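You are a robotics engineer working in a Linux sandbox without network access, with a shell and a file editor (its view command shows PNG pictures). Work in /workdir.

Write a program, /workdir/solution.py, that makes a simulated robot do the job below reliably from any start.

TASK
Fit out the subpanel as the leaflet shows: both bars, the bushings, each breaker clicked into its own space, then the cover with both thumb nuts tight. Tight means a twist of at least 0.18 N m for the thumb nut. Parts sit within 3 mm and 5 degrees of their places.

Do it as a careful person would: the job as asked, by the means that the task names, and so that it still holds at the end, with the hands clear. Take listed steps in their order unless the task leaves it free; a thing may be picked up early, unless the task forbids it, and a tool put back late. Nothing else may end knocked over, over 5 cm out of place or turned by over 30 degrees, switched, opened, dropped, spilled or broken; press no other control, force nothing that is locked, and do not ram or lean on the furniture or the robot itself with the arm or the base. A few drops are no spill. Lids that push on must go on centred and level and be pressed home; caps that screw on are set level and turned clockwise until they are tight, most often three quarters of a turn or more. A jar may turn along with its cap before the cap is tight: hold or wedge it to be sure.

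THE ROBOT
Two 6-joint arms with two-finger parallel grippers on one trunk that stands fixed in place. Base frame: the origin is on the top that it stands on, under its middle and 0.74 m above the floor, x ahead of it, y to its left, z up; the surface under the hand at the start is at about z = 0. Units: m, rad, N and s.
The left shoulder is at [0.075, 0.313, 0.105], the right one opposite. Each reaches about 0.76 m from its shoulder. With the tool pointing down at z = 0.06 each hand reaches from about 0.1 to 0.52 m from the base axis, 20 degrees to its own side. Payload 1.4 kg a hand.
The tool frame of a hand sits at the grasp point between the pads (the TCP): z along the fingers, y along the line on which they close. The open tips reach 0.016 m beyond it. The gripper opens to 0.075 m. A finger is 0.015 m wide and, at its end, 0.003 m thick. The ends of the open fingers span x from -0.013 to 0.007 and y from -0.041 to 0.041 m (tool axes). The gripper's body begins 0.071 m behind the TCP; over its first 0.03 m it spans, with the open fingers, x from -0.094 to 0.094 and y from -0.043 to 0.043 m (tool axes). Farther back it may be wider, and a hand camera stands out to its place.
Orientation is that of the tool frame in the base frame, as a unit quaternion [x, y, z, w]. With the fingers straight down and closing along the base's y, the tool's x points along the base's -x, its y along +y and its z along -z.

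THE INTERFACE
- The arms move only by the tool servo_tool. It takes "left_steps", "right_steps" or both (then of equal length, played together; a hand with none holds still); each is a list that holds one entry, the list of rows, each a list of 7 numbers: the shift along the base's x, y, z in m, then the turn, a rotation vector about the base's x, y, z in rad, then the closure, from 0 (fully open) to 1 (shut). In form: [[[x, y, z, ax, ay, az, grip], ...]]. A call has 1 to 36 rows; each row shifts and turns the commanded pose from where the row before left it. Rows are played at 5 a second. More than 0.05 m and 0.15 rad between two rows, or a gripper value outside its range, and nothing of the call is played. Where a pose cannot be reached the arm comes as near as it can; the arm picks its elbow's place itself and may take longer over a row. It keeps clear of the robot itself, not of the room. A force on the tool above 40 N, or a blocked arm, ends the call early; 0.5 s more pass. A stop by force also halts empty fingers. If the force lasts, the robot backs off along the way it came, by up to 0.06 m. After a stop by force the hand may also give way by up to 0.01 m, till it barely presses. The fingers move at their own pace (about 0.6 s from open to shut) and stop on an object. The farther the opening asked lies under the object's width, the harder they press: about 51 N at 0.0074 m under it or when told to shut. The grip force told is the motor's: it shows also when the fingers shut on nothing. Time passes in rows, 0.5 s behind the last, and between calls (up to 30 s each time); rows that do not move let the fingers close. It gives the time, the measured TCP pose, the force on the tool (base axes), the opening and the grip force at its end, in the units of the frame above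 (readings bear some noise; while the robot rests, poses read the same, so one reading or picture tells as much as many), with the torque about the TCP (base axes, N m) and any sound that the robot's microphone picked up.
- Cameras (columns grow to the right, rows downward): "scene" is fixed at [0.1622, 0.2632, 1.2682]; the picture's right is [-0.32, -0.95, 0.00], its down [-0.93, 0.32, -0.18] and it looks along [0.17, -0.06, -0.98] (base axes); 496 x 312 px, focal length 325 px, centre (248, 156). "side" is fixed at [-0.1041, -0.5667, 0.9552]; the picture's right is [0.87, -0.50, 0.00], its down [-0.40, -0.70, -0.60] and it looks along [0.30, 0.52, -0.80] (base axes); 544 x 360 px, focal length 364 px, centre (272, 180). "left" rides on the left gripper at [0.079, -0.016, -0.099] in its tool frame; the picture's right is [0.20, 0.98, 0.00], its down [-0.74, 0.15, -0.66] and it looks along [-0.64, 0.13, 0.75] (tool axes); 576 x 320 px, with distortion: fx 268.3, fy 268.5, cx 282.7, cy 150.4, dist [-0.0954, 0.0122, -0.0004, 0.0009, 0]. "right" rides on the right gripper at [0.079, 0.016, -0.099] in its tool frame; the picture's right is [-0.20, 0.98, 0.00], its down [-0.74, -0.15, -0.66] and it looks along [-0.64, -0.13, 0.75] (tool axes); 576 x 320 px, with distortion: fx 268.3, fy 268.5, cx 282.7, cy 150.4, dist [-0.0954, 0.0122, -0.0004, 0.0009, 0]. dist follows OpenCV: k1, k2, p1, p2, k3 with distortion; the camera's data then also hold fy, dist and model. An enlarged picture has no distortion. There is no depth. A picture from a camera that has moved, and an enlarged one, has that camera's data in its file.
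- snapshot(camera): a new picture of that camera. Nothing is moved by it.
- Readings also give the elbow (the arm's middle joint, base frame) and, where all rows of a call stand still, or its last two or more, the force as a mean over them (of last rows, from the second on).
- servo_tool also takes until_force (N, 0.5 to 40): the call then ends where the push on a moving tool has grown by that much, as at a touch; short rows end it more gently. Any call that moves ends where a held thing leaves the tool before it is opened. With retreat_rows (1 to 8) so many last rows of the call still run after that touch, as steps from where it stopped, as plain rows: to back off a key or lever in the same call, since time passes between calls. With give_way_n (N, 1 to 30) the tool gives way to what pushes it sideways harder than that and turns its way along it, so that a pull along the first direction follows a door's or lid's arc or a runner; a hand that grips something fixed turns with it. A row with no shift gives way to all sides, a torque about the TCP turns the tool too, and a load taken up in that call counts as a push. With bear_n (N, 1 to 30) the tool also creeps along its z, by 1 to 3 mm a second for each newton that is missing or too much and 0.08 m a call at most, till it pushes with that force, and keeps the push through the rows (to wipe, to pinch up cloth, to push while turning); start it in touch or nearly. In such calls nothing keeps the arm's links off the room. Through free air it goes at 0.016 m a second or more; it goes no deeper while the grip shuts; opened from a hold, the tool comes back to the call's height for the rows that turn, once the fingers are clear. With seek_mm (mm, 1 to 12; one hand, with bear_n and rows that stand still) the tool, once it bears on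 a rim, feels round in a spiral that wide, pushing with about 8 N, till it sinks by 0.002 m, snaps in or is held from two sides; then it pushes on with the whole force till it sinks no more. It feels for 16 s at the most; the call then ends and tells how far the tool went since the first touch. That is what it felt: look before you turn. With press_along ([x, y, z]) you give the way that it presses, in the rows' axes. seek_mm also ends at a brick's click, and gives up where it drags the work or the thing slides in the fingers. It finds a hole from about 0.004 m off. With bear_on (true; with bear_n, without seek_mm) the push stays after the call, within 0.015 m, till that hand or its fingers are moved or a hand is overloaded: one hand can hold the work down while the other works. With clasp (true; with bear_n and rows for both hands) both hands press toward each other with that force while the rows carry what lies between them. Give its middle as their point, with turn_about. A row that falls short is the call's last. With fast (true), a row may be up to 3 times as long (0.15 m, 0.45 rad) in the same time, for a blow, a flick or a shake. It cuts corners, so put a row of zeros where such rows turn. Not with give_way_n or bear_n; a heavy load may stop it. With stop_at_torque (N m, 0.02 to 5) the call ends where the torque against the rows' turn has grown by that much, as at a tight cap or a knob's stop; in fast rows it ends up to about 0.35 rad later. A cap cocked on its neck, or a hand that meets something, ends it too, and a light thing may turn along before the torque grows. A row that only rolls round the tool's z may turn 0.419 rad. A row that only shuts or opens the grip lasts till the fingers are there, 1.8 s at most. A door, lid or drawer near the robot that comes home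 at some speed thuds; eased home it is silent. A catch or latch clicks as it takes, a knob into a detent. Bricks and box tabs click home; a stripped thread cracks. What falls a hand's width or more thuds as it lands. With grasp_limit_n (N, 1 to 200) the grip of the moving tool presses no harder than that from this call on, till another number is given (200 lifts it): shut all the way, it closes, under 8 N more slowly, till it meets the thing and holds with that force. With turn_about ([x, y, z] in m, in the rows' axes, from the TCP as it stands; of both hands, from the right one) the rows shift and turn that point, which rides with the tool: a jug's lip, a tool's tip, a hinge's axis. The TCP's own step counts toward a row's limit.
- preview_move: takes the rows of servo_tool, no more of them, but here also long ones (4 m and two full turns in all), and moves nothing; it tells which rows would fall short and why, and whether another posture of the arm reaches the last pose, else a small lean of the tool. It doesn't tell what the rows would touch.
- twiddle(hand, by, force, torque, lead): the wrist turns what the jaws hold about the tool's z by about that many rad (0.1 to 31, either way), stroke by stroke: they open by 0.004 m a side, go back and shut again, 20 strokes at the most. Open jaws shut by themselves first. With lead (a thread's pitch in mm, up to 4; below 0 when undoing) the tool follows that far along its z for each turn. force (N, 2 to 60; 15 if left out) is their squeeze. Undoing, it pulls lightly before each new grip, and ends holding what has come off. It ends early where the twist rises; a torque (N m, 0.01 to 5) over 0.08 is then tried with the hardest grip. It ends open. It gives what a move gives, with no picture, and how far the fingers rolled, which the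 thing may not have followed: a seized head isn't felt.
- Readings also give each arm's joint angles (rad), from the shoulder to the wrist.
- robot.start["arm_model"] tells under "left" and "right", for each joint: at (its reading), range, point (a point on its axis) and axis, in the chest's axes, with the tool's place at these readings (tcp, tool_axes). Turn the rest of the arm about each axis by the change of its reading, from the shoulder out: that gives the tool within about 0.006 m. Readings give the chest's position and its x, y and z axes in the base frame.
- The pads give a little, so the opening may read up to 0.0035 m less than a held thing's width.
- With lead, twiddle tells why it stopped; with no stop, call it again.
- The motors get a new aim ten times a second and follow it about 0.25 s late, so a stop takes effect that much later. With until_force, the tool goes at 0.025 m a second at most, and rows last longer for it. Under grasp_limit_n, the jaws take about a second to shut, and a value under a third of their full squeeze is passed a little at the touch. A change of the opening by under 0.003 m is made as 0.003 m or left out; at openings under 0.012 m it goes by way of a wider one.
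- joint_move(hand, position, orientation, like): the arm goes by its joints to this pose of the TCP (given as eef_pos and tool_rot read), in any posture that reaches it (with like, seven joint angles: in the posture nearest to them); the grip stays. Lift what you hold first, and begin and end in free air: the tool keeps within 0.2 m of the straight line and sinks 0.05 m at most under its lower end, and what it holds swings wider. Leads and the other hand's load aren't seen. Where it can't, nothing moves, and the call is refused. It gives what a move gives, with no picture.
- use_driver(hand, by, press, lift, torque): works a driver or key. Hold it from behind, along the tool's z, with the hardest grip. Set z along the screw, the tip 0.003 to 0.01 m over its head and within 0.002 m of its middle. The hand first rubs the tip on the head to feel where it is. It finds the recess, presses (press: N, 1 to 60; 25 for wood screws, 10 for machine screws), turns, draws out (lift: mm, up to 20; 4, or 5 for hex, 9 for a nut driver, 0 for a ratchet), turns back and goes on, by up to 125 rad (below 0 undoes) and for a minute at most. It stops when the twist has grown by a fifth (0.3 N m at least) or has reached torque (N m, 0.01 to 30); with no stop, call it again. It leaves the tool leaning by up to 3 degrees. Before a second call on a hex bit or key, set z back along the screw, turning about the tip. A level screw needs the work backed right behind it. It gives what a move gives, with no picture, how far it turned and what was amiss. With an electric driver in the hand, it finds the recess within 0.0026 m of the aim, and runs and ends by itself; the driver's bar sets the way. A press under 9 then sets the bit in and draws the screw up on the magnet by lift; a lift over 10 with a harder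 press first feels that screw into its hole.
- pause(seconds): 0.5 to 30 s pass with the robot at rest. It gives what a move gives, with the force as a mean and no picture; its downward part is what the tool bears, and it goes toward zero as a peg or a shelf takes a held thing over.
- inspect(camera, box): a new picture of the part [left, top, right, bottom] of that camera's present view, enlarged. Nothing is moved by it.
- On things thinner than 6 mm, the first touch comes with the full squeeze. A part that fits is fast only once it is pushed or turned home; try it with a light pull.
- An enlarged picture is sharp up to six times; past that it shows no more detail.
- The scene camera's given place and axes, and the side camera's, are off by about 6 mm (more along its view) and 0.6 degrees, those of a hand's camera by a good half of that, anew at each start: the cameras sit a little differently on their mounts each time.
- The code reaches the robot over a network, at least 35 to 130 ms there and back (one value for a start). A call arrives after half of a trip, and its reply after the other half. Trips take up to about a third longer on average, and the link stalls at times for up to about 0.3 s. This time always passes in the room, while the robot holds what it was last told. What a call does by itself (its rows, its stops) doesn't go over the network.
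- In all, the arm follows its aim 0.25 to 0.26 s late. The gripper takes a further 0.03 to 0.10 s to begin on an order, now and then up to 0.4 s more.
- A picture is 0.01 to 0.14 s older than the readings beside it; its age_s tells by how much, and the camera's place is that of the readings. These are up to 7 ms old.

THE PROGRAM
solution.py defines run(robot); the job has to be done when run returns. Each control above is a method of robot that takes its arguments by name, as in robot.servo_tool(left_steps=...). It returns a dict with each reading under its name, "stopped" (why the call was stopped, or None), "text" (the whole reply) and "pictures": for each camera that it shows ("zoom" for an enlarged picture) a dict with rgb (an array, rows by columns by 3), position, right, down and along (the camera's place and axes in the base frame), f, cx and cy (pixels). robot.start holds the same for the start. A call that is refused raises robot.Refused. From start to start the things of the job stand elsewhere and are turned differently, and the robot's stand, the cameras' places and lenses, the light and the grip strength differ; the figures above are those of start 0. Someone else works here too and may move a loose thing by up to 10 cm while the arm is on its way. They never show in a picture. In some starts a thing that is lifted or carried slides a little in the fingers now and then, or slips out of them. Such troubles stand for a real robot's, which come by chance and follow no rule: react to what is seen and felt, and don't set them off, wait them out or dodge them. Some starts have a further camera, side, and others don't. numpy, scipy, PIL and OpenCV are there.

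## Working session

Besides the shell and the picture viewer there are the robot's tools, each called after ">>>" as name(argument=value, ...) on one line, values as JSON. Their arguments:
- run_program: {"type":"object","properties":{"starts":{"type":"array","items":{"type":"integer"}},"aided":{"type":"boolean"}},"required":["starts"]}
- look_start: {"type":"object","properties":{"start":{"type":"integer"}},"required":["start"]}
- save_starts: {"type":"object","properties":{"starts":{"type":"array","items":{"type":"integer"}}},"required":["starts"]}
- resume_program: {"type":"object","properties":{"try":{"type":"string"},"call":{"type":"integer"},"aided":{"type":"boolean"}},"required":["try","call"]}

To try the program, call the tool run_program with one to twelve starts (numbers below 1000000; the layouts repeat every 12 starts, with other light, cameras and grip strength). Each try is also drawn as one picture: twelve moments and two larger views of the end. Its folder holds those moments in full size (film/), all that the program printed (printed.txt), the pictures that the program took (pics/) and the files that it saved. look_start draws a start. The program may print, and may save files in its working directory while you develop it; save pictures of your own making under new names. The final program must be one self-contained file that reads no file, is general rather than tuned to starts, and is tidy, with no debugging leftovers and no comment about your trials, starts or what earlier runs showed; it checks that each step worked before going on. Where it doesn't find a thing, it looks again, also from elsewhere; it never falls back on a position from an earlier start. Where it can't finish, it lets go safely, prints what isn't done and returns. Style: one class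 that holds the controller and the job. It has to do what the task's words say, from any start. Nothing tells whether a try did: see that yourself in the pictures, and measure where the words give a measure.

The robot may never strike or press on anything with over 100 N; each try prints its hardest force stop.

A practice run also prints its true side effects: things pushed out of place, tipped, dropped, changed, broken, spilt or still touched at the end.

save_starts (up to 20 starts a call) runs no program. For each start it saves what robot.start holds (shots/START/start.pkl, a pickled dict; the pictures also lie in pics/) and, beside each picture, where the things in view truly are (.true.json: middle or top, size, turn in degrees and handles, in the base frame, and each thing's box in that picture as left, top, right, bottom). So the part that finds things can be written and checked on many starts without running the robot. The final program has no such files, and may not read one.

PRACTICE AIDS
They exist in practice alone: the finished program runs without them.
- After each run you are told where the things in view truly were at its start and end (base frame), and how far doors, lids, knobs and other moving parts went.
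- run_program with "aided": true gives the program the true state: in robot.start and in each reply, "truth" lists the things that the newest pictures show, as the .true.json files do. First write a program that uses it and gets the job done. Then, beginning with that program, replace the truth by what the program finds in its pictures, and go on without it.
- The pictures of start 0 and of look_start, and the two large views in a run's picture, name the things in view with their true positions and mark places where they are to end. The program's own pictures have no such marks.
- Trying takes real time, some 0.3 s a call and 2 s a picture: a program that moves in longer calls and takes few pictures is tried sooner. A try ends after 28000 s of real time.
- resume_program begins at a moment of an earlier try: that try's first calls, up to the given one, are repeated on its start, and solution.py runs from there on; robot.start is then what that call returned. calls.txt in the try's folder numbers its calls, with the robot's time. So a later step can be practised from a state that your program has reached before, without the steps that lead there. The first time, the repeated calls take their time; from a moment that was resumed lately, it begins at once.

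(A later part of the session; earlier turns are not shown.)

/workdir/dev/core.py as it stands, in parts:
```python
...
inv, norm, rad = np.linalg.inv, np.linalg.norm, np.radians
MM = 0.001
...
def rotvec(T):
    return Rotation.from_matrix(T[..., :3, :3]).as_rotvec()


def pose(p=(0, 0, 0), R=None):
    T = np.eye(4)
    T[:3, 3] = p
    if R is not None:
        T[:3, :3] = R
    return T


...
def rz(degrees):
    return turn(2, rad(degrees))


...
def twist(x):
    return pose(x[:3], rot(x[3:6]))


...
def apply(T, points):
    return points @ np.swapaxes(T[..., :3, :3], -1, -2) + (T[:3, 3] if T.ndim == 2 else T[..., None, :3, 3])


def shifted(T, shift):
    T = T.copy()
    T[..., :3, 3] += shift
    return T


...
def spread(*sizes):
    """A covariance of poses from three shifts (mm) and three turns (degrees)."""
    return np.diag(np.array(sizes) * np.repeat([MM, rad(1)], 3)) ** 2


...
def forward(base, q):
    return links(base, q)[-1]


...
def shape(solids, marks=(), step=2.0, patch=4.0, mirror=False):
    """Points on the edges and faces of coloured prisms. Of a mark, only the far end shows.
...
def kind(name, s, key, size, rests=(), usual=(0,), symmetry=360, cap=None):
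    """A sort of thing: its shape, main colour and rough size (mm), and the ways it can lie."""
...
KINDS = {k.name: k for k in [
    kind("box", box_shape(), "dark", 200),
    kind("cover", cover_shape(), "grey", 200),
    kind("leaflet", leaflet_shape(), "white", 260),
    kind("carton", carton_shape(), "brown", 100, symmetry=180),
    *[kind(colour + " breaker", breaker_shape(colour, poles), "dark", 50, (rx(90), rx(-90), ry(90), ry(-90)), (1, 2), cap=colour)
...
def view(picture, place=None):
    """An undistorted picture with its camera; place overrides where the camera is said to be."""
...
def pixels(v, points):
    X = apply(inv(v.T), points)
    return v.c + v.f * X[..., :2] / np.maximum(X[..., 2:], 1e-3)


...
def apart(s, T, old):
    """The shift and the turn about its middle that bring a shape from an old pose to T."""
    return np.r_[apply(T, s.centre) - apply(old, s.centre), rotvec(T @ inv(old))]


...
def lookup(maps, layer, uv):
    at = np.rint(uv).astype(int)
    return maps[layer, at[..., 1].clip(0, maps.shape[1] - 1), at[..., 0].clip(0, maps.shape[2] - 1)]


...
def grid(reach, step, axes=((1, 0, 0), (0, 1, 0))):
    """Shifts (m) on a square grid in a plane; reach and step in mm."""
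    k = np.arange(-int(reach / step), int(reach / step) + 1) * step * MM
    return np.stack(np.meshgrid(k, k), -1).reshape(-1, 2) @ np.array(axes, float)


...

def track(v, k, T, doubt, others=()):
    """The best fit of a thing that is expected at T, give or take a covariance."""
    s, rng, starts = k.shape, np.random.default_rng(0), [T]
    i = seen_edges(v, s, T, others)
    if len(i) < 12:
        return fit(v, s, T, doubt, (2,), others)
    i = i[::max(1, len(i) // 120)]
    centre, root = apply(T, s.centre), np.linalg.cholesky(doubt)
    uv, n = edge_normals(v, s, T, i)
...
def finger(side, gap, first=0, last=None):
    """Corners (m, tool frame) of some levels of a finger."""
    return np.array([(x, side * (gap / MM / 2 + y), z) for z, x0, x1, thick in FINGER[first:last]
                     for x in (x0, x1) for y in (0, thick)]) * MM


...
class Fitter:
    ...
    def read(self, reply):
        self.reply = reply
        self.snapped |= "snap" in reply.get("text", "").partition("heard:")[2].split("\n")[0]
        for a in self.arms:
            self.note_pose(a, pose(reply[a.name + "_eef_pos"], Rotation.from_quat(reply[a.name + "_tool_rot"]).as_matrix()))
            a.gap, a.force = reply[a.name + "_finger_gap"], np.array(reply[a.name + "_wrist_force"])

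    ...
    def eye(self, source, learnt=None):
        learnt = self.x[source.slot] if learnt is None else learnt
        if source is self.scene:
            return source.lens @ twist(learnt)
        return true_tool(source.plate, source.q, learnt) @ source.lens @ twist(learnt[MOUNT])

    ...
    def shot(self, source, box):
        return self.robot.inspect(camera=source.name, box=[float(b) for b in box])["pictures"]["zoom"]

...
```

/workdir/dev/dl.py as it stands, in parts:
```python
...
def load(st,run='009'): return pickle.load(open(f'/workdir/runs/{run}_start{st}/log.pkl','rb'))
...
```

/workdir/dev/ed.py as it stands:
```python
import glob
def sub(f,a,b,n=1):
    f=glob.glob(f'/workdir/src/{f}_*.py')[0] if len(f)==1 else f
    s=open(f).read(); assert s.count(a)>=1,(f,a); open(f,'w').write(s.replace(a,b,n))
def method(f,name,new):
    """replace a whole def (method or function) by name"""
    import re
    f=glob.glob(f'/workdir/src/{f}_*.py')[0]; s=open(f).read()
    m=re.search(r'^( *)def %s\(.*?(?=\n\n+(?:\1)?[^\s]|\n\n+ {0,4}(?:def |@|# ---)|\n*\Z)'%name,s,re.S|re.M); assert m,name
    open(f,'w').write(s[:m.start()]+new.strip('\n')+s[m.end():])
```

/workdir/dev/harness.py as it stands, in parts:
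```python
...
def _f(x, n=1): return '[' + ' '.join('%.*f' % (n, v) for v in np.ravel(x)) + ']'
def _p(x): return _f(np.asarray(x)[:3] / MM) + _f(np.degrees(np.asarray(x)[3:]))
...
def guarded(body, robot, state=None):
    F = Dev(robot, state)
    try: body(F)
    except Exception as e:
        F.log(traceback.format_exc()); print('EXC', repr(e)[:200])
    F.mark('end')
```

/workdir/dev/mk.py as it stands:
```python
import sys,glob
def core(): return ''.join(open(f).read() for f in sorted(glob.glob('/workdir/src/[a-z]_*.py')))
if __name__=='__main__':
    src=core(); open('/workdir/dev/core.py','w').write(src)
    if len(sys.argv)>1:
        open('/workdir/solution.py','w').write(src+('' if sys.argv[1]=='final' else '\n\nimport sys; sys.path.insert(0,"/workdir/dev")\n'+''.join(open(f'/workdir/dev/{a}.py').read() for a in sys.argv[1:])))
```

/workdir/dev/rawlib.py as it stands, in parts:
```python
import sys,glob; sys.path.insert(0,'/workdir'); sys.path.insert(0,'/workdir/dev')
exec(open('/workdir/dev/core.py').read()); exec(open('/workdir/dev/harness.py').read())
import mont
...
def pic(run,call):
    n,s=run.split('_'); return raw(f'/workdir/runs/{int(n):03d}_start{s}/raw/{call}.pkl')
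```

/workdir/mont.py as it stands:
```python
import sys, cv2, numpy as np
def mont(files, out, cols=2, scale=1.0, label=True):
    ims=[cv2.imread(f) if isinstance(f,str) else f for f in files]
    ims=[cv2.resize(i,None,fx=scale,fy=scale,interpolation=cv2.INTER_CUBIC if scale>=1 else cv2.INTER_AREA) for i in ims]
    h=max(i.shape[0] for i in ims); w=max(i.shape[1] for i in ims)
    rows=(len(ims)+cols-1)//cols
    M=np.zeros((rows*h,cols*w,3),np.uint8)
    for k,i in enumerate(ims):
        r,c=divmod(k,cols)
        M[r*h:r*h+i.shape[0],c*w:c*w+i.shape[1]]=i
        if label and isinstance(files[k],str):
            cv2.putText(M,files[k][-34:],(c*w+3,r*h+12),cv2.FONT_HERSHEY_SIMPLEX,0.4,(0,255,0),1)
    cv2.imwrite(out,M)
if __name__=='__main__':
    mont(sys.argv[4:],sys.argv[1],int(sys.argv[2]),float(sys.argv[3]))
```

View /workdir/v/a.png

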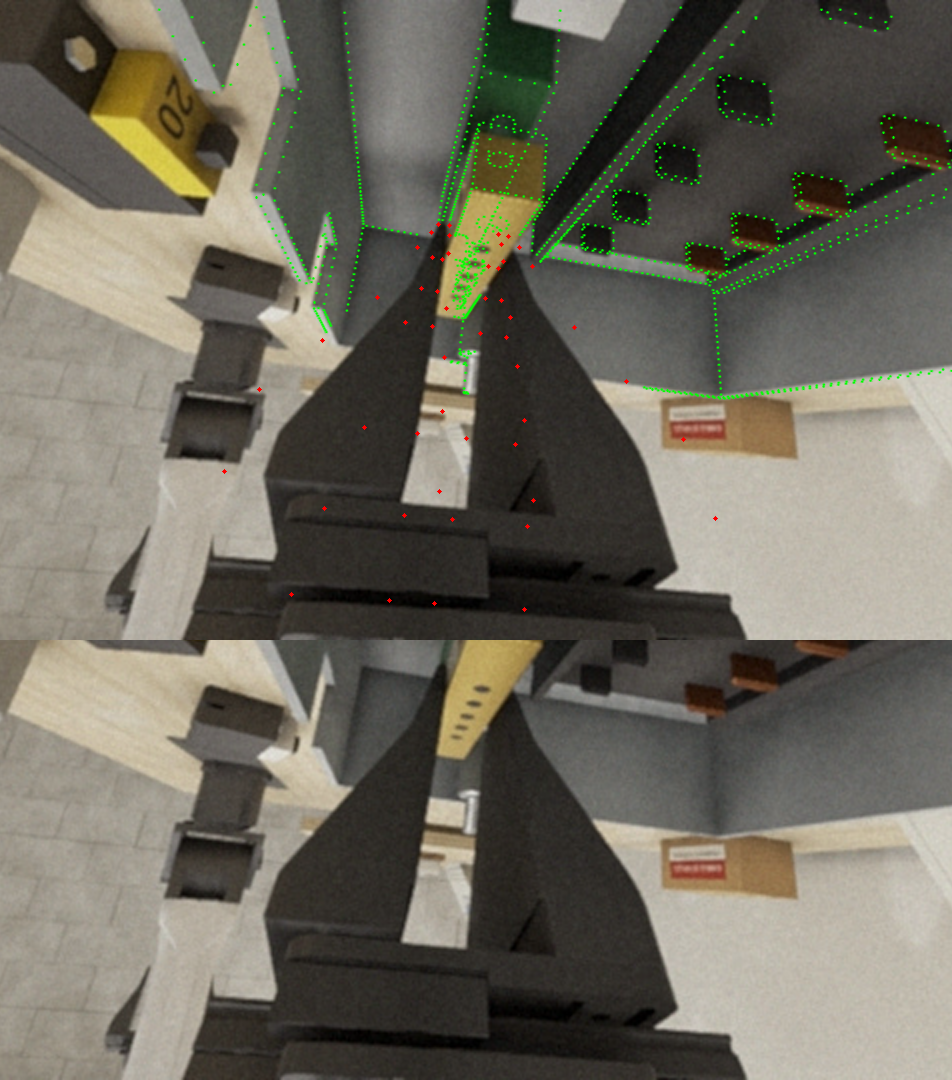

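```bash
cd /workdir/dev; grep -m6 "grba" ../runs/028_start111/log.txt | cut -c1-140; awk '$1>=148 && $1<=154' ../runs/028_start111/log.txt | grep "mv\|grba\|TAKE" | cut -c1-140; cat > x10.py <<'E'
def body(F):
    out=[]
    def go(goals,grip):
        rows={}
        for a,goal in zip(F.arms,goals):
            Ts=[a.read]+[forward(a.plate,q) for q in np.linspace(a.q,goal,13)[1:]]
            rows[a.name+'_steps']=[[[*map(float,B[:3,3]-A[:3,3]),*map(float,rotvec(B@inv(A))),grip] for A,B in zip(Ts,Ts[1:])]]
        F.read(F.robot.servo_tool(**rows,fast=True))
    for grip in (0.,0.4,0.8):
        go([np.r_[a.q[0],0.0,1.4,1.36,0,0] for a in F.arms],grip)
        for a in F.arms:
            ps=[]
            for s in (-1,1):
                u=pixels(NS(T=a.lens,f=a.f,c=a.c),np.array([0,s*(a.gap/2+.003),.004])); ps.append(F.shot(a,np.r_[u-[72,40],u+[72,40]]))
            ps.append(F.shot(a,np.r_[0,0,a.size])); out.append((a.name,a.gap,a.lens,a.read,ps))
    pickle.dump(out,open('tips.pkl','wb'))
def run(robot): guarded(body,robot)
E
python3 mk.py harness x10
```

```text
   9     0   obs grba T True n371 m0.84 s0 [0.1 0.6 -1.2][-0.0 -0.2 -0.0] j2.07 sh1.00 true-err [-2 3 1] tilt 0
  20    20   obs grba T True n371 m0.84 s0 [0.1 0.3 -0.7][0.0 -0.2 -0.0] j2.08 sh1.00 true-err [-2 2 1] tilt 0
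  31    31   obs grba T True n371 m0.84 s0 [0.0 0.2 -0.5][0.0 -0.2 -0.0] j2.08 sh1.00 true-err [-2 2 1] tilt 0
  42    43   obs grba T True n371 m0.85 s0 [0.0 0.2 -0.4][0.0 -0.2 -0.0] j2.09 sh1.00 true-err [-2 1 1] tilt 0
  53    58   obs grba T True n371 m0.84 s0 [0.0 0.2 -0.3][0.0 -0.1 -0.0] j2.09 sh1.00 true-err [-2 1 1] tilt 0
  94   141   obs grba T True n371 m0.85 s0 [0.0 0.1 -0.2][0.0 -0.1 0.0] j2.09 sh1.00 true-err [-1 1 1] tilt 0
 148   194   mv l 1 [531.6 531.2 38.3] miss [-1.0 -1.5 -3.2][-0.3 0.4 -0.3] F [-1 -0 -0] gap 24.0  {'until_force': 22}  
 149   195   mv l 2 [535.2 534.2 29.5] miss [2.6 1.5 4.3][0.3 -0.6 -0.3] F [3 2 1] gap 24.0  {'until_force': 20}  
 150   195   mv l 1 [530.2 531.9 21.9] miss [-2.3 -0.8 -3.7][-0.4 0.4 -0.0] F [2 1 0] gap 24.0  {'until_force': 20}  
 151   196   mv l 1 [531.0 531.0 18.8] miss [-1.6 -1.7 -0.8][-0.4 0.5 -0.2] F [2 2 1] gap 24.0    
 152   197   mv l 1 [532.9 532.3 18.4] miss [0.4 -0.4 -1.0][-0.2 0.1 0.3] F [4 3 0] gap 24.0    
 153   198   mv l 1 [533.8 533.5 20.0] miss [0.9 1.2 1.8][0.5 -0.2 0.2] F [-3 -2 -2] gap 14.4    
 154   199   mv l 2 [533.1 533.4 48.1] miss [-0.4 0.0 -1.4][0.1 -0.0 -0.3] F [-3 -3 -1] gap 14.4    
```

>>> run_program(starts=[108,111,115], aided=true)

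```text
start 108: the program ran to its end; ended at 12 s after 21 calls; force stops 0; side effects: none; picture: runs/032_start108/film.png
truly, at the start (base frame, m): neutral bar middle [0.49, 0.297, 0.008], turned -96.0 degrees; ground bar middle [0.596, 0.421, 0.008], turned -112.0 degrees; cable bushing middle [0.636, 0.502, 0.013], turned 3.0 degrees; cable bushing middle [0.408, 0.335, 0.013], turned 31.0 degrees; cable bushing middle [0.435, 0.181, 0.013], turned -93.0 degrees; subpanel cover middle [0.355, 0.546, 0.021], turned -97.0 degrees; orange double breaker middle [0.419, -0.171, 0.025], turned -139.0 degrees; yellow breaker middle [0.207, -0.182, 0.012], turned 104.0 degrees; white breaker middle [0.496, 0.021, 0.012], turned 27.0 degrees; blue breaker middle [0.128, 0.049, 0.012], turned -124.0 degrees; yellow breaker middle [0.274, -0.424, 0.012], turned 107.0 degrees; yellow breaker middle [0.427, 0.043, 0.012], turned 178.0 degrees; white breaker middle [0.51, -0.285, 0.012], turned -170.0 degrees; thumb nut middle [0.098, -0.182, 0.008], turned 163.0 degrees; thumb nut middle [0.502, -0.064, 0.008], turned 101.0 degrees; cable staple carton middle [0.67, -0.35, 0.035], turned -99.0 degrees
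truly, at the end (base frame, m): neutral bar middle [0.49, 0.297, 0.008], turned -96.0 degrees; ground bar middle [0.596, 0.421, 0.008], turned -112.0 degrees; cable bushing middle [0.636, 0.502, 0.013], turned 3.0 degrees; cable bushing middle [0.408, 0.335, 0.013], turned 31.0 degrees; cable bushing middle [0.435, 0.181, 0.013], turned -93.0 degrees; subpanel cover middle [0.355, 0.546, 0.021], turned -97.0 degrees; orange double breaker middle [0.419, -0.171, 0.025], turned -139.0 degrees; yellow breaker middle [0.207, -0.182, 0.012], turned 104.0 degrees; white breaker middle [0.496, 0.021, 0.012], turned 27.0 degrees; blue breaker middle [0.128, 0.049, 0.012], turned -124.0 degrees; yellow breaker middle [0.274, -0.424, 0.012], turned 107.0 degrees; yellow breaker middle [0.427, 0.043, 0.012], turned 178.0 degrees; white breaker middle [0.51, -0.285, 0.012], turned -170.0 degrees; thumb nut middle [0.098, -0.182, 0.008], turned 163.0 degrees; thumb nut middle [0.502, -0.064, 0.008], turned 101.0 degrees; cable staple carton middle [0.67, -0.35, 0.035], turned -99.0 degrees

start 111: the program ran to its end; ended at 11 s after 21 calls; force stops 0; side effects: none; picture: runs/032_start111/film.png
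truly, at the start (base frame, m): neutral bar middle [0.534, 0.368, 0.008], turned 103.0 degrees; ground bar middle [0.537, 0.525, 0.008], turned 130.0 degrees; cable bushing middle [0.317, 0.323, 0.013], turned -128.0 degrees; cable bushing middle [0.455, 0.23, 0.013], turned 176.0 degrees; cable bushing middle [0.519, 0.181, 0.013], turned -113.0 degrees; subpanel cover middle [0.295, 0.536, 0.023], turned -134.0 degrees; orange double breaker middle [0.355, -0.218, 0.025], turned 88.0 degrees; yellow breaker middle [0.129, 0.07, 0.012], turned -168.0 degrees; white breaker middle [0.428, 0.035, 0.012], turned 55.0 degrees; blue breaker middle [0.46, -0.089, 0.012], turned 91.0 degrees; yellow breaker middle [0.214, -0.349, 0.012], turned 161.0 degrees; yellow breaker middle [0.429, 0.138, 0.012], turned -124.0 degrees; white breaker middle [0.125, -0.105, 0.012], turned 156.0 degrees; thumb nut middle [0.452, -0.219, 0.008], turned 157.0 degrees; thumb nut middle [0.284, -0.087, 0.008], turned -52.0 degrees; cable staple carton middle [0.67, -0.35, 0.035], turned -99.0 degrees
truly, at the end (base frame, m): neutral bar middle [0.534, 0.368, 0.008], turned 103.0 degrees; ground bar middle [0.537, 0.525, 0.008], turned 130.0 degrees; cable bushing middle [0.317, 0.323, 0.013], turned -128.0 degrees; cable bushing middle [0.455, 0.23, 0.013], turned 176.0 degrees; cable bushing middle [0.519, 0.181, 0.013], turned -113.0 degrees; subpanel cover middle [0.295, 0.536, 0.023], turned -134.0 degrees; orange double breaker middle [0.355, -0.218, 0.025], turned 88.0 degrees; yellow breaker middle [0.129, 0.07, 0.012], turned -168.0 degrees; white breaker middle [0.428, 0.035, 0.012], turned 55.0 degrees; blue breaker middle [0.46, -0.089, 0.012], turned 91.0 degrees; yellow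 breaker middle [0.214, -0.349, 0.012], turned 161.0 degrees; yellow breaker middle [0.429, 0.138, 0.012], turned -124.0 degrees; white breaker middle [0.125, -0.105, 0.012], turned 156.0 degrees; thumb nut middle [0.452, -0.219, 0.008], turned 157.0 degrees; thumb nut middle [0.284, -0.087, 0.008], turned -52.0 degrees; cable staple carton middle [0.67, -0.35, 0.035], turned -99.0 degrees

start 115: the program ran to its end; ended at 10 s after 21 calls; force stops 0; side effects: none; picture: runs/032_start115/film.png
truly, at the start (base frame, m): neutral bar middle [0.46, 0.076, 0.008], turned -77.0 degrees; ground bar middle [0.568, 0.033, 0.008], turned -15.0 degrees; cable bushing middle [0.497, -0.156, 0.013], turned -54.0 degrees; cable bushing middle [0.5, -0.039, 0.013], turned 124.0 degrees; cable bushing middle [0.446, -0.44, 0.013], turned 162.0 degrees; subpanel cover middle [0.271, 0.075, 0.023], turned -63.0 degrees; orange double breaker middle [0.508, -0.564, 0.025], turned 18.0 degrees; yellow breaker middle [0.439, -0.242, 0.012], turned -168.0 degrees; white breaker middle [0.259, -0.498, 0.012], turned 130.0 degrees; blue breaker middle [0.033, -0.527, 0.012], turned -70.0 degrees; yellow breaker middle [0.373, -0.708, 0.012], turned -1.0 degrees; yellow breaker middle [0.401, -0.555, 0.012], turned -179.0 degrees; white breaker middle [0.093, -0.645, 0.012], turned 59.0 degrees; thumb nut middle [0.216, -0.83, 0.008], turned 142.0 degrees; thumb nut middle [0.378, -0.79, 0.008], turned 18.0 degrees; leaflet middle [0.655, -0.265, 0.133], turned -92.0 degrees
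truly, at the end (base frame, m): neutral bar middle [0.46, 0.076, 0.008], turned -77.0 degrees; ground bar middle [0.568, 0.033, 0.008], turned -15.0 degrees; cable bushing middle [0.497, -0.156, 0.013], turned -54.0 degrees; cable bushing middle [0.5, -0.039, 0.013], turned 124.0 degrees; cable bushing middle [0.446, -0.44, 0.013], turned 162.0 degrees; subpanel cover middle [0.271, 0.075, 0.023], turned -63.0 degrees; orange double breaker middle [0.508, -0.564, 0.025], turned 18.0 degrees; yellow breaker middle [0.439, -0.242, 0.012], turned -168.0 degrees; white breaker middle [0.259, -0.498, 0.012], turned 130.0 degrees; blue breaker middle [0.033, -0.527, 0.012], turned -70.0 degrees; yellow breaker middle [0.373, -0.708, 0.012], turned -1.0 degrees; yellow breaker middle [0.401, -0.555, 0.012], turned -179.0 degrees; white breaker middle [0.093, -0.645, 0.012], turned 59.0 degrees; thumb nut middle [0.216, -0.83, 0.008], turned 142.0 degrees; thumb nut middle [0.378, -0.79, 0.008], turned 18.0 degrees; leaflet middle [0.655, -0.265, 0.133], turned -92.0 degrees
```

```bash
cd /workdir/dev; cat > /tmp/t.py <<'E'
exec(open('/workdir/dev/rawlib.py').read())
o=pickle.load(open('/workdir/runs/032_start111/tips.pkl','rb')); ims=[]
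for name,gap,lens,read,ps in (o[0],o[3]):
    for p in ps:
        v=view(p); v.T=lens; im=(255*(v.rgb[...,::-1]/255.)**.55).astype(np.uint8).copy()
        for s in(-1,1):
            for u in pixels(v,finger(s,gap,0,3)): cv2.circle(im,tuple(np.round(u).astype(int)),2,(0,0,255),-1)
        ims.append(im); print(name,gap,v.f,v.rgb.shape)
cv2.imwrite('/workdir/v/a.png',np.hstack([np.vstack(ims[:3]),np.vstack(ims[3:])]))
E
python3 /tmp/t.py
```

```text
left 0.0752 1025.7 (320, 576, 3)
left 0.0752 1038.9 (320, 576, 3)
left 0.0752 228.3 (320, 576, 3)
right 0.0448 1048.6 (320, 576, 3)
right 0.0448 1048.6 (320, 576, 3)
right 0.0448 228.3 (320, 576, 3)
```

View /workdir/v/a.png

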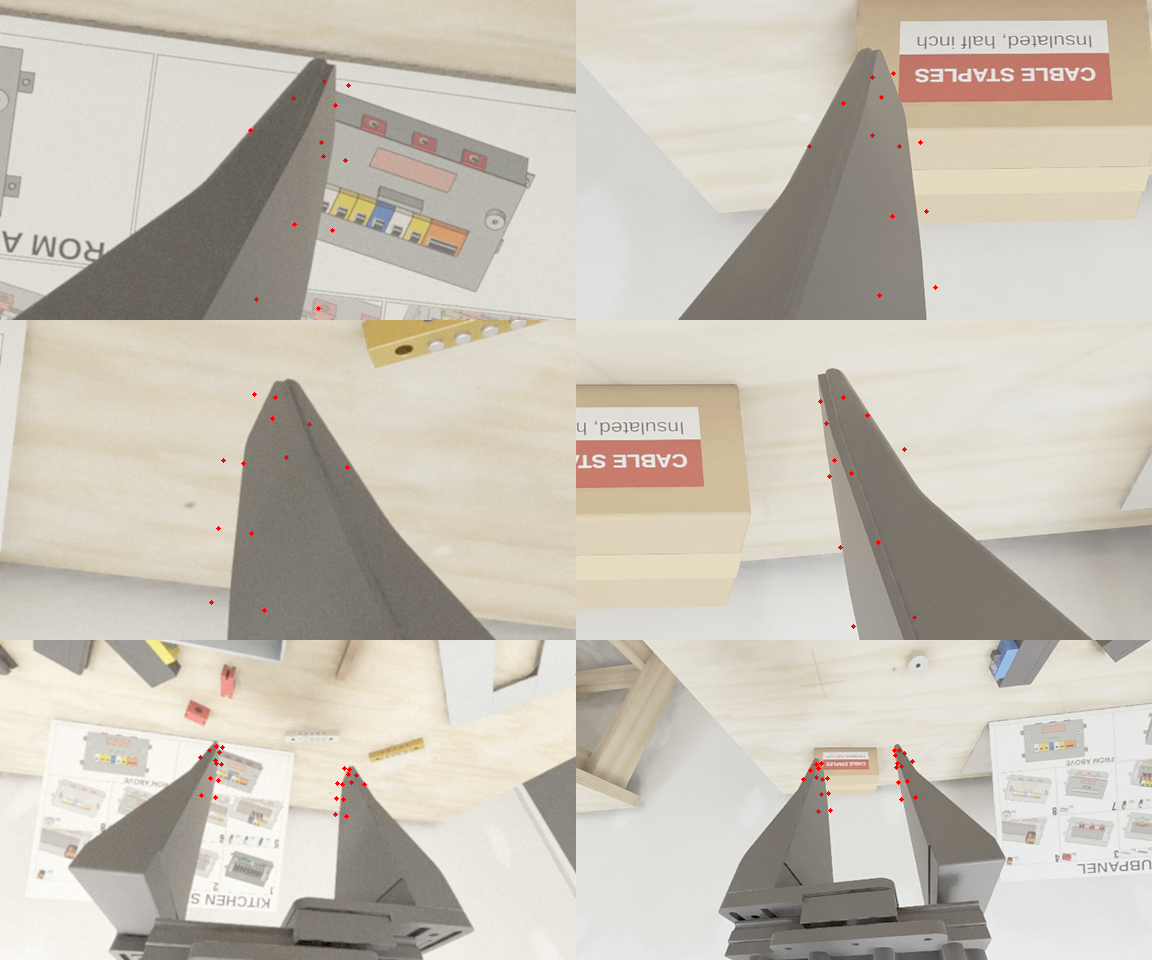

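```bash
cd /workdir/dev; cat > /tmp/t.py <<'E'
exec(open('/workdir/dev/rawlib.py').read())
def tip(v,grey,s,gap,lens):
    v.T=lens; root,end=pixels(v,np.array([[0,s*(gap/2+.005),-.004],[3.5e-3,s*(gap/2+.0015),.016]]))
    d=(end-root)/norm(end-root); mmpx=v.f/140
    x,y=root.astype(int); r=int(2*mmpx); dark=np.percentile(grey[y-r:y+r,x-r:x+r],40); x,y=end.astype(int); R=int(9*mmpx); light=np.percentile(grey[max(y-R,0):y+R,max(x-R,0):x+R],70)
    n,lab=cv2.connectedComponents(cv2.morphologyEx((grey<np.sqrt(dark*light)*1.1).astype(np.uint8),cv2.MORPH_OPEN,np.ones((3,3),np.uint8)))
    x,y=root.astype(int); l=np.bincount(lab[y-r:y+r,x-r:x+r].ravel(),minlength=n)[1:].argmax()+1
    P=np.argwhere(lab==l)[:,::-1]; t=P@d; return P[t>t.max()-1.5*mmpx].mean(0),np.sum(t>t.max()-1.5*mmpx)/mmpx**2
est={108:([.3,.7,-10.4,-.1,-.1,.1],[.2,1.1,2.7,-.1,-.5,-.3]),111:([.2,-.9,8.3,-.2,-.4,.3],[.1,2.7,1.9,-.2,.3,-.1]),115:([-2.4,.1,5.4,-.1,.2,0],[-1.5,.8,-6,.1,0,.1])}
for st in (108,111,115):
    o=pickle.load(open(f'/workdir/runs/032_start{st}/tips.pkl','rb'))
    for h in (0,1):
        M=[]
        for name,gap,lens,read,ps in o[h::2]:
            for s,p in zip((-1,1),ps):
                v=view(p); u,area=tip(v,v.rgb.max(2).astype(np.float32),s,gap,lens)
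                if area<6: M.append((s,gap,(u-v.c)/v.f))
        def res(x):
            L=lens@twist(np.r_[x[:3]*MM,0,0,rad(x[4])]); return np.concatenate([(lambda X:X[:2]/X[2]-m)(apply(inv(L),np.array([3.5e-3,s*(gap/2+x[3]*MM),.0155]))) for s,gap,m in M])*140
        r=least_squares(res,np.array([0,0,0,1.5,0.])); print(st,name,len(M),_f(r.x,2),'rms %.2f'%np.std(r.fun),'filter',est[st][h][:3],'-> at tip',_f(np.array(est[st][h][:3])+np.cross(rad(est[st][h][3:]),[0,0,140])))
E
python3 /tmp/t.py
```

```text
108 left 6 [0.04 1.31 -9.57 1.45 -0.08] rms 0.05 filter [0.3, 0.7, -10.4] -> at tip [0.1 0.9 -10.4]
108 right 6 [-0.62 2.68 3.87 1.43 -0.08] rms 0.06 filter [0.2, 1.1, 2.7] -> at tip [-1.0 1.3 2.7]
111 left 6 [-4.38 9.62 -43.35 7.06 -1.27] rms 3.16 filter [0.2, -0.9, 8.3] -> at tip [-0.8 -0.4 8.3]
111 right 6 [1.20 3.94 3.10 1.49 0.05] rms 0.11 filter [0.1, 2.7, 1.9] -> at tip [0.8 3.2 1.9]
115 left 6 [-2.39 1.32 8.00 1.40 0.15] rms 0.04 filter [-2.4, 0.1, 5.4] -> at tip [-1.9 0.3 5.4]
115 right 6 [-1.42 1.56 -5.36 1.54 0.45] rms 0.10 filter [-1.5, 0.8, -6] -> at tip [-1.5 0.6 -6.0]
```

```bash
cd /workdir/dev; awk '$1>=95 && $1<=147' ../runs/028_start111/log.txt | grep "grba\|TAKE\|TROUBLE" | cut -c1-140 | tail -7; grep -h "TAKE.*bar" ../runs/02[78]*/log.txt | cut -c12-80 | sort | uniq -c | sort -rn | head -20; grep -h "ba H.*tilt" ../runs/02[78]*/log.txt | awk '{print $4,$NF}' | sort | uniq -c | sort -rn | head -12
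```

```text
  97   149 !! TROUBLE fitting the neutral bar RuntimeError('a thing is not as it was thought to be')
 106   149 TAKE neutral bar left axis 1  lean 0 [460 366 -0]
 108   157   obs grba T True n195 m0.76 s1 [0.3 0.2 1.1][0.2 -0.1 0.0] j1.64 sh0.53 true-err [0 1 1] tilt 0
 143   184   obs grba T True n371 m0.83 s0 [0.0 0.0 -0.1][0.0 -0.1 -0.0] j2.07 sh1.00 true-err [-0 1 1] tilt 0
 143   184 TAKE ground bar left axis 1  lean 30 [537 526 0]
 145   191   obs grba T True n337 m0.74 s2 [0.9 1.8 0.4][0.4 -0.3 0.1] j1.73 sh0.88 true-err [0 2 1] tilt 0
 146   191   obs grba T True n317 m0.60 s0 [0.5 -0.2 -0.4][0.0 -0.1 -0.1]  true-err [1 2 1] tilt 0
      8 TAKE ground bar left axis 1 odd lean 40 [552 62 -0]
      2 TAKE ground bar left axis 1 odd lean 40 [552 63 -0]
      1 TAKE neutral bar right axis 1  lean 10 [452 69 -0]
      1 TAKE neutral bar left axis 1 odd lean 43 [531 786 -0]
      1 TAKE neutral bar left axis 1  lean 0 [533 368 -0]
      1 TAKE neutral bar left axis 1  lean 0 [474 302 -0]
      1 TAKE neutral bar left axis 1  lean 0 [460 366 -0]
      1 TAKE neutral bar left axis 1  lean 0 [440 289 -0]
      1 TAKE ground bar right axis 1  lean 10 [120 -88 0]
      1 TAKE ground bar right axis 1  lean 10 [120 -84 0]
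      1 TAKE ground bar left axis 1 odd lean 46 [583 689 -0]
      1 TAKE ground bar left axis 1  lean 40 [569 30 -0]
      1 TAKE ground bar left axis 1  lean 40 [560 23 -0]
      1 TAKE ground bar left axis 1  lean 30 [612 473 -0]
      1 TAKE ground bar left axis 1  lean 30 [600 418 -0]
      1 TAKE ground bar left axis 1  lean 30 [597 416 -0]
      1 TAKE ground bar left axis 1  lean 30 [576 428 -0]
      1 TAKE ground bar left axis 1  lean 30 [537 526 0]
      1 TAKE ground bar left axis 1  lean 10 [521 428 0]
      1 TAKE ground bar left axis 1  lean 10 [460 330 0]
     70 grba 89
     51 grba 90
     14 grba 1
     13 grba 0
      9 neba 0
      3 neba 1
      2 grba 91
      1 neba 2
      1 grba 87
      1 grba 4
```

```bash
cd /workdir/dev; cat > /tmp/t.py <<'E'
exec(open('/workdir/dev/rawlib.py').read())
ims=[]; k=KINDS['leaflet']
for st in range(120,132):
    v=pic(f'29_{st}',19); L=[t for t in v.d.truth or [] if t['name']=='leaflet']
    if not L: continue
    T=pose(L[0]['centre'])@rz(L[0]['yaw']+90)@pose(-k.shape.centre) if 'yaw' in L[0] else print(L[0])
    f=track(v,k,T,spread(6,6,2,.3,.3,1)); T2=f.T
    u,w=np.meshgrid(np.arange(210,-210,-1.),np.arange(297,0,-1.))
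    a=np.array([1,-96.]); b=np.array([264,42.]); d=(b-a)/norm(b-a)
    P=np.dstack([a[1]+w*d[1],u,a[0]+w*d[0]])*MM
    uv=pixels(v,apply(T2,P)).astype(np.float32); print(st,'%.2f'%f.match,_p(apart(k.shape,T2,T)),uv[...,1].min())
    if uv[...,1].min()>0 and f.match>.5: ims.append(cv2.remap(v.rgb[...,::-1],uv[...,0],uv[...,1],1))
m=np.mean(ims,0).astype(np.uint8); m=cv2.resize(m,None,fx=2,fy=2)
for x in range(0,840,100): cv2.line(m,(x+20,0),(x+20,10),(0,0,255)); cv2.putText(m,str(200-x//2),(x+22,10),0,.35,(0,0,255))
for y in range(0,297,25): cv2.line(m,(0,594-2*y),(10,594-2*y),(0,0,255)); cv2.putText(m,str(y),(10,594-2*y),0,.35,(0,0,255))
cv2.imwrite('/workdir/v/a.png',m)
E
python3 /tmp/t.py
```

```text
numpy/_core/fromnumeric.py:3860: RuntimeWarning: Mean of empty slice.
  return _methods._mean(a, axis=axis, dtype=dtype,
numpy/_core/_methods.py:144: RuntimeWarning: invalid value encountered in scalar divide
  ret = ret.dtype.type(ret / rcount)
/tmp/t.py:13: RuntimeWarning: invalid value encountered in cast
  m=np.mean(ims,0).astype(np.uint8); m=cv2.resize(m,None,fx=2,fy=2)
Traceback (most recent call last):
  File "/tmp/t.py", line 13, in <module>
    m=np.mean(ims,0).astype(np.uint8); m=cv2.resize(m,None,fx=2,fy=2)
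                                         ~~~~~~~~~~^^^^^^^^^^^^^^^^^^
cv2.error: OpenCV(4.12.0) :-1: error: (-5:Bad argument) in function 'resize'
> Overload resolution failed:
>  - src is not a numpy array, neither a scalar
>  - Expected Ptr<cv::UMat> for argument 'src'
```

```bash
cd /workdir/dev; python3 - <<'E'
s=open('/tmp/t.py').read()
i=s.index("for st in range"); j=s.index("    f=track")
s=s[:i]+'''for st,x,y,yaw in ((127,.655,-.265,-92),(125,.662,-.437,-94),(128,.654,.403,-94),(124,.612,-.313,-85),(129,.621,-.319,-83),(122,.608,-.397,-82),(126,.608,-.346,-89),(130,.625,-.305,-85),(131,.634,.27,-90)):
    v=pic(f'29_{st}',19); T=pose([x,y,.133])@rz(yaw+90)@pose(-k.shape.centre)
'''+s[j:]
s=s.replace("spread(6,6,2,.3,.3,1)","spread(10,10,2,.3,.3,1)")
open('/tmp/t.py','w').write(s)
E
python3 /tmp/t.py
```

```text
127 0.80 [-11.0 -3.9 3.9][-0.1 0.7 0.5] 35.839073
125 0.90 [-17.0 -7.2 0.4][-0.4 0.7 -0.1] -64.59763
128 0.86 [-14.7 -10.2 3.0][-0.2 0.6 -0.2] 133.72339
124 0.85 [-14.0 0.2 3.7][-0.3 0.7 0.2] 3.7519681
129 0.87 [-21.3 -14.0 3.9][-0.2 0.7 -1.1] -3.394033
122 0.77 [-14.9 -6.0 6.3][-0.4 1.0 0.4] 76.99374
126 0.83 [-13.5 -10.1 -2.5][-0.2 0.3 -0.6] 108.76485
130 0.77 [-34.4 7.4 1.5][0.0 0.4 -1.0] 78.36937
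131 0.52 [-10.1 8.8 -0.7][-0.3 -0.0 0.7] 640.3841
```

View /workdir/v/a.png

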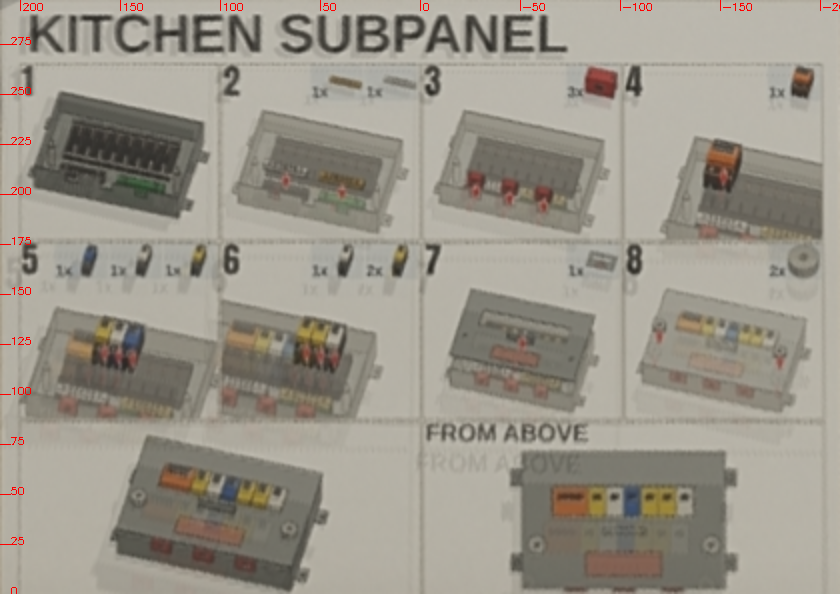

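```bash
cd /workdir/dev; cp -r ../src ../src_028; cat > /tmp/e.py <<'E'
import sys; sys.path.insert(0,'/workdir/dev')
from ed import *
sub('d','''def track(v, k, T, doubt''','''# The leaflet's title and drawings: from, to across the sheet, and from, to up its slope (mm).
PRINT = np.array([(-72, 195, 270, 290), (112, 188, 195, 245), (12, 88, 188, 235), (-88, -12, 188, 235), (-200, -130, 178, 222),
                  (105, 195, 88, 135), (28, 100, 88, 140), (-85, -16, 100, 145), (-188, -112, 100, 145),
                  (55, 148, 12, 68), (-152, -50, 3, 71)])


def find_leaflet(v):
    """The leaflet, by the pattern of its print; as a list, which is empty if it is not there."""
    y, up = np.stack(np.meshgrid(np.arange(-200, 201, 20), np.arange(8, 297, 20))).reshape(2, -1, 1)
    paper = ~((y > PRINT[:, 0]) & (y < PRINT[:, 1]) & (up > PRINT[:, 2]) & (up < PRINT[:, 3])).any(1)
    sheet = np.c_[-96 + 0.4646 * up, y, 0.8855 * up] * MM
    light = np.pad([cv2.GaussianBlur(v.grey[..., 1], (0, 0), 5), v.blind == 0], ((0, 0), (1, 1), (1, 1)))

    def likeness(T, shifts):
        uv = pixels(v, apply(T, sheet) + shifts[:, None]) + 1
        seen = lookup(light, 1, uv)
        a, b = (seen * (x - (seen * x).sum(1)[:, None] / (seen.sum(1)[:, None] + 1)) for x in (lookup(light, 0, uv), paper))
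        return (a * b).sum(1) / (norm(a, axis=1) * norm(b, axis=1) + 1) * np.sqrt(seen.mean(1))

    T, shifts = np.eye(4), grid(900, 20) + [0.65, 0, 0]
    for shifts, yaws in ((shifts[np.abs(shifts[:, 0] - 0.7) < 0.22], range(-35, 36, 7)), (grid(16, 4), range(-4, 5))):
        scores = np.array([likeness(T @ rz(yaw), shifts) for yaw in yaws])
        i, j = np.unravel_index(scores.argmax(), scores.shape)
        T = shifted(T @ rz(yaws[i]), shifts[j])
    return [NS(kind=KINDS["leaflet"], T=T, score=2 + scores.max())] * int(scores.max() > 0.45)


def track(v, k, T, doubt''')
E
python3 /tmp/e.py; python3 mk.py; cat > /tmp/t.py <<'E'
exec(open('/workdir/dev/rawlib.py').read().replace('0.45)','0)'))
src=open('/workdir/dev/core.py').read(); i=src.index('def find_leaflet'); exec(src[i:src.index('def track')].replace('> 0.45','> 0'))
for st in range(120,132):
    o=[]
    for c in (9,19,29):
        v=pic(f'29_{st}',c); t=time.time(); f=find_leaflet(v)[0]; o.append('%s %.0f %.2f'%(_f(apply(f.T,f.kind.shape.centre)[:2]/MM,0),np.degrees(rotvec(f.T)[2]),f.score-2))
    print(st,' | '.join(o),'%.1fs'%(time.time()-t))
E
python3 /tmp/t.py
```

```text
120 [664 59] 3 0.77 | [664 59] 3 0.77 | [664 59] 3 0.77 0.6s
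121 [644 139] 2 0.72 | [648 139] 3 0.78 | [648 139] 3 0.78 0.5s
122 [596 -404] 9 0.79 | [596 -404] 9 0.78 | [596 -404] 9 0.79 0.5s
123 [656 139] 2 0.71 | [656 139] 2 0.73 | [656 139] 2 0.73 0.5s
124 [600 -314] 5 0.64 | [600 -314] 5 0.79 | [600 -315] 6 0.80 0.5s
125 [652 -446] -4 0.65 | [652 -446] -4 0.76 | [652 -446] -4 0.76 0.5s
126 [592 -356] 1 0.77 | [592 -356] 1 0.79 | [592 -356] 1 0.80 0.5s
127 [644 -272] 0 0.63 | [644 -268] -1 0.78 | [644 -268] -1 0.79 0.5s
128 [640 394] -4 0.81 | [640 394] -4 0.81 | [640 394] -4 0.81 0.5s
129 [600 -331] 6 0.67 | [600 -331] 6 0.79 | [600 -331] 6 0.79 0.5s
130 [588 -298] 4 0.79 | [588 -298] 4 0.79 | [588 -298] 4 0.80 0.5s
131 [616 284] 0 0.77 | [616 284] 0 0.76 | [616 284] 0 0.77 0.5s
```

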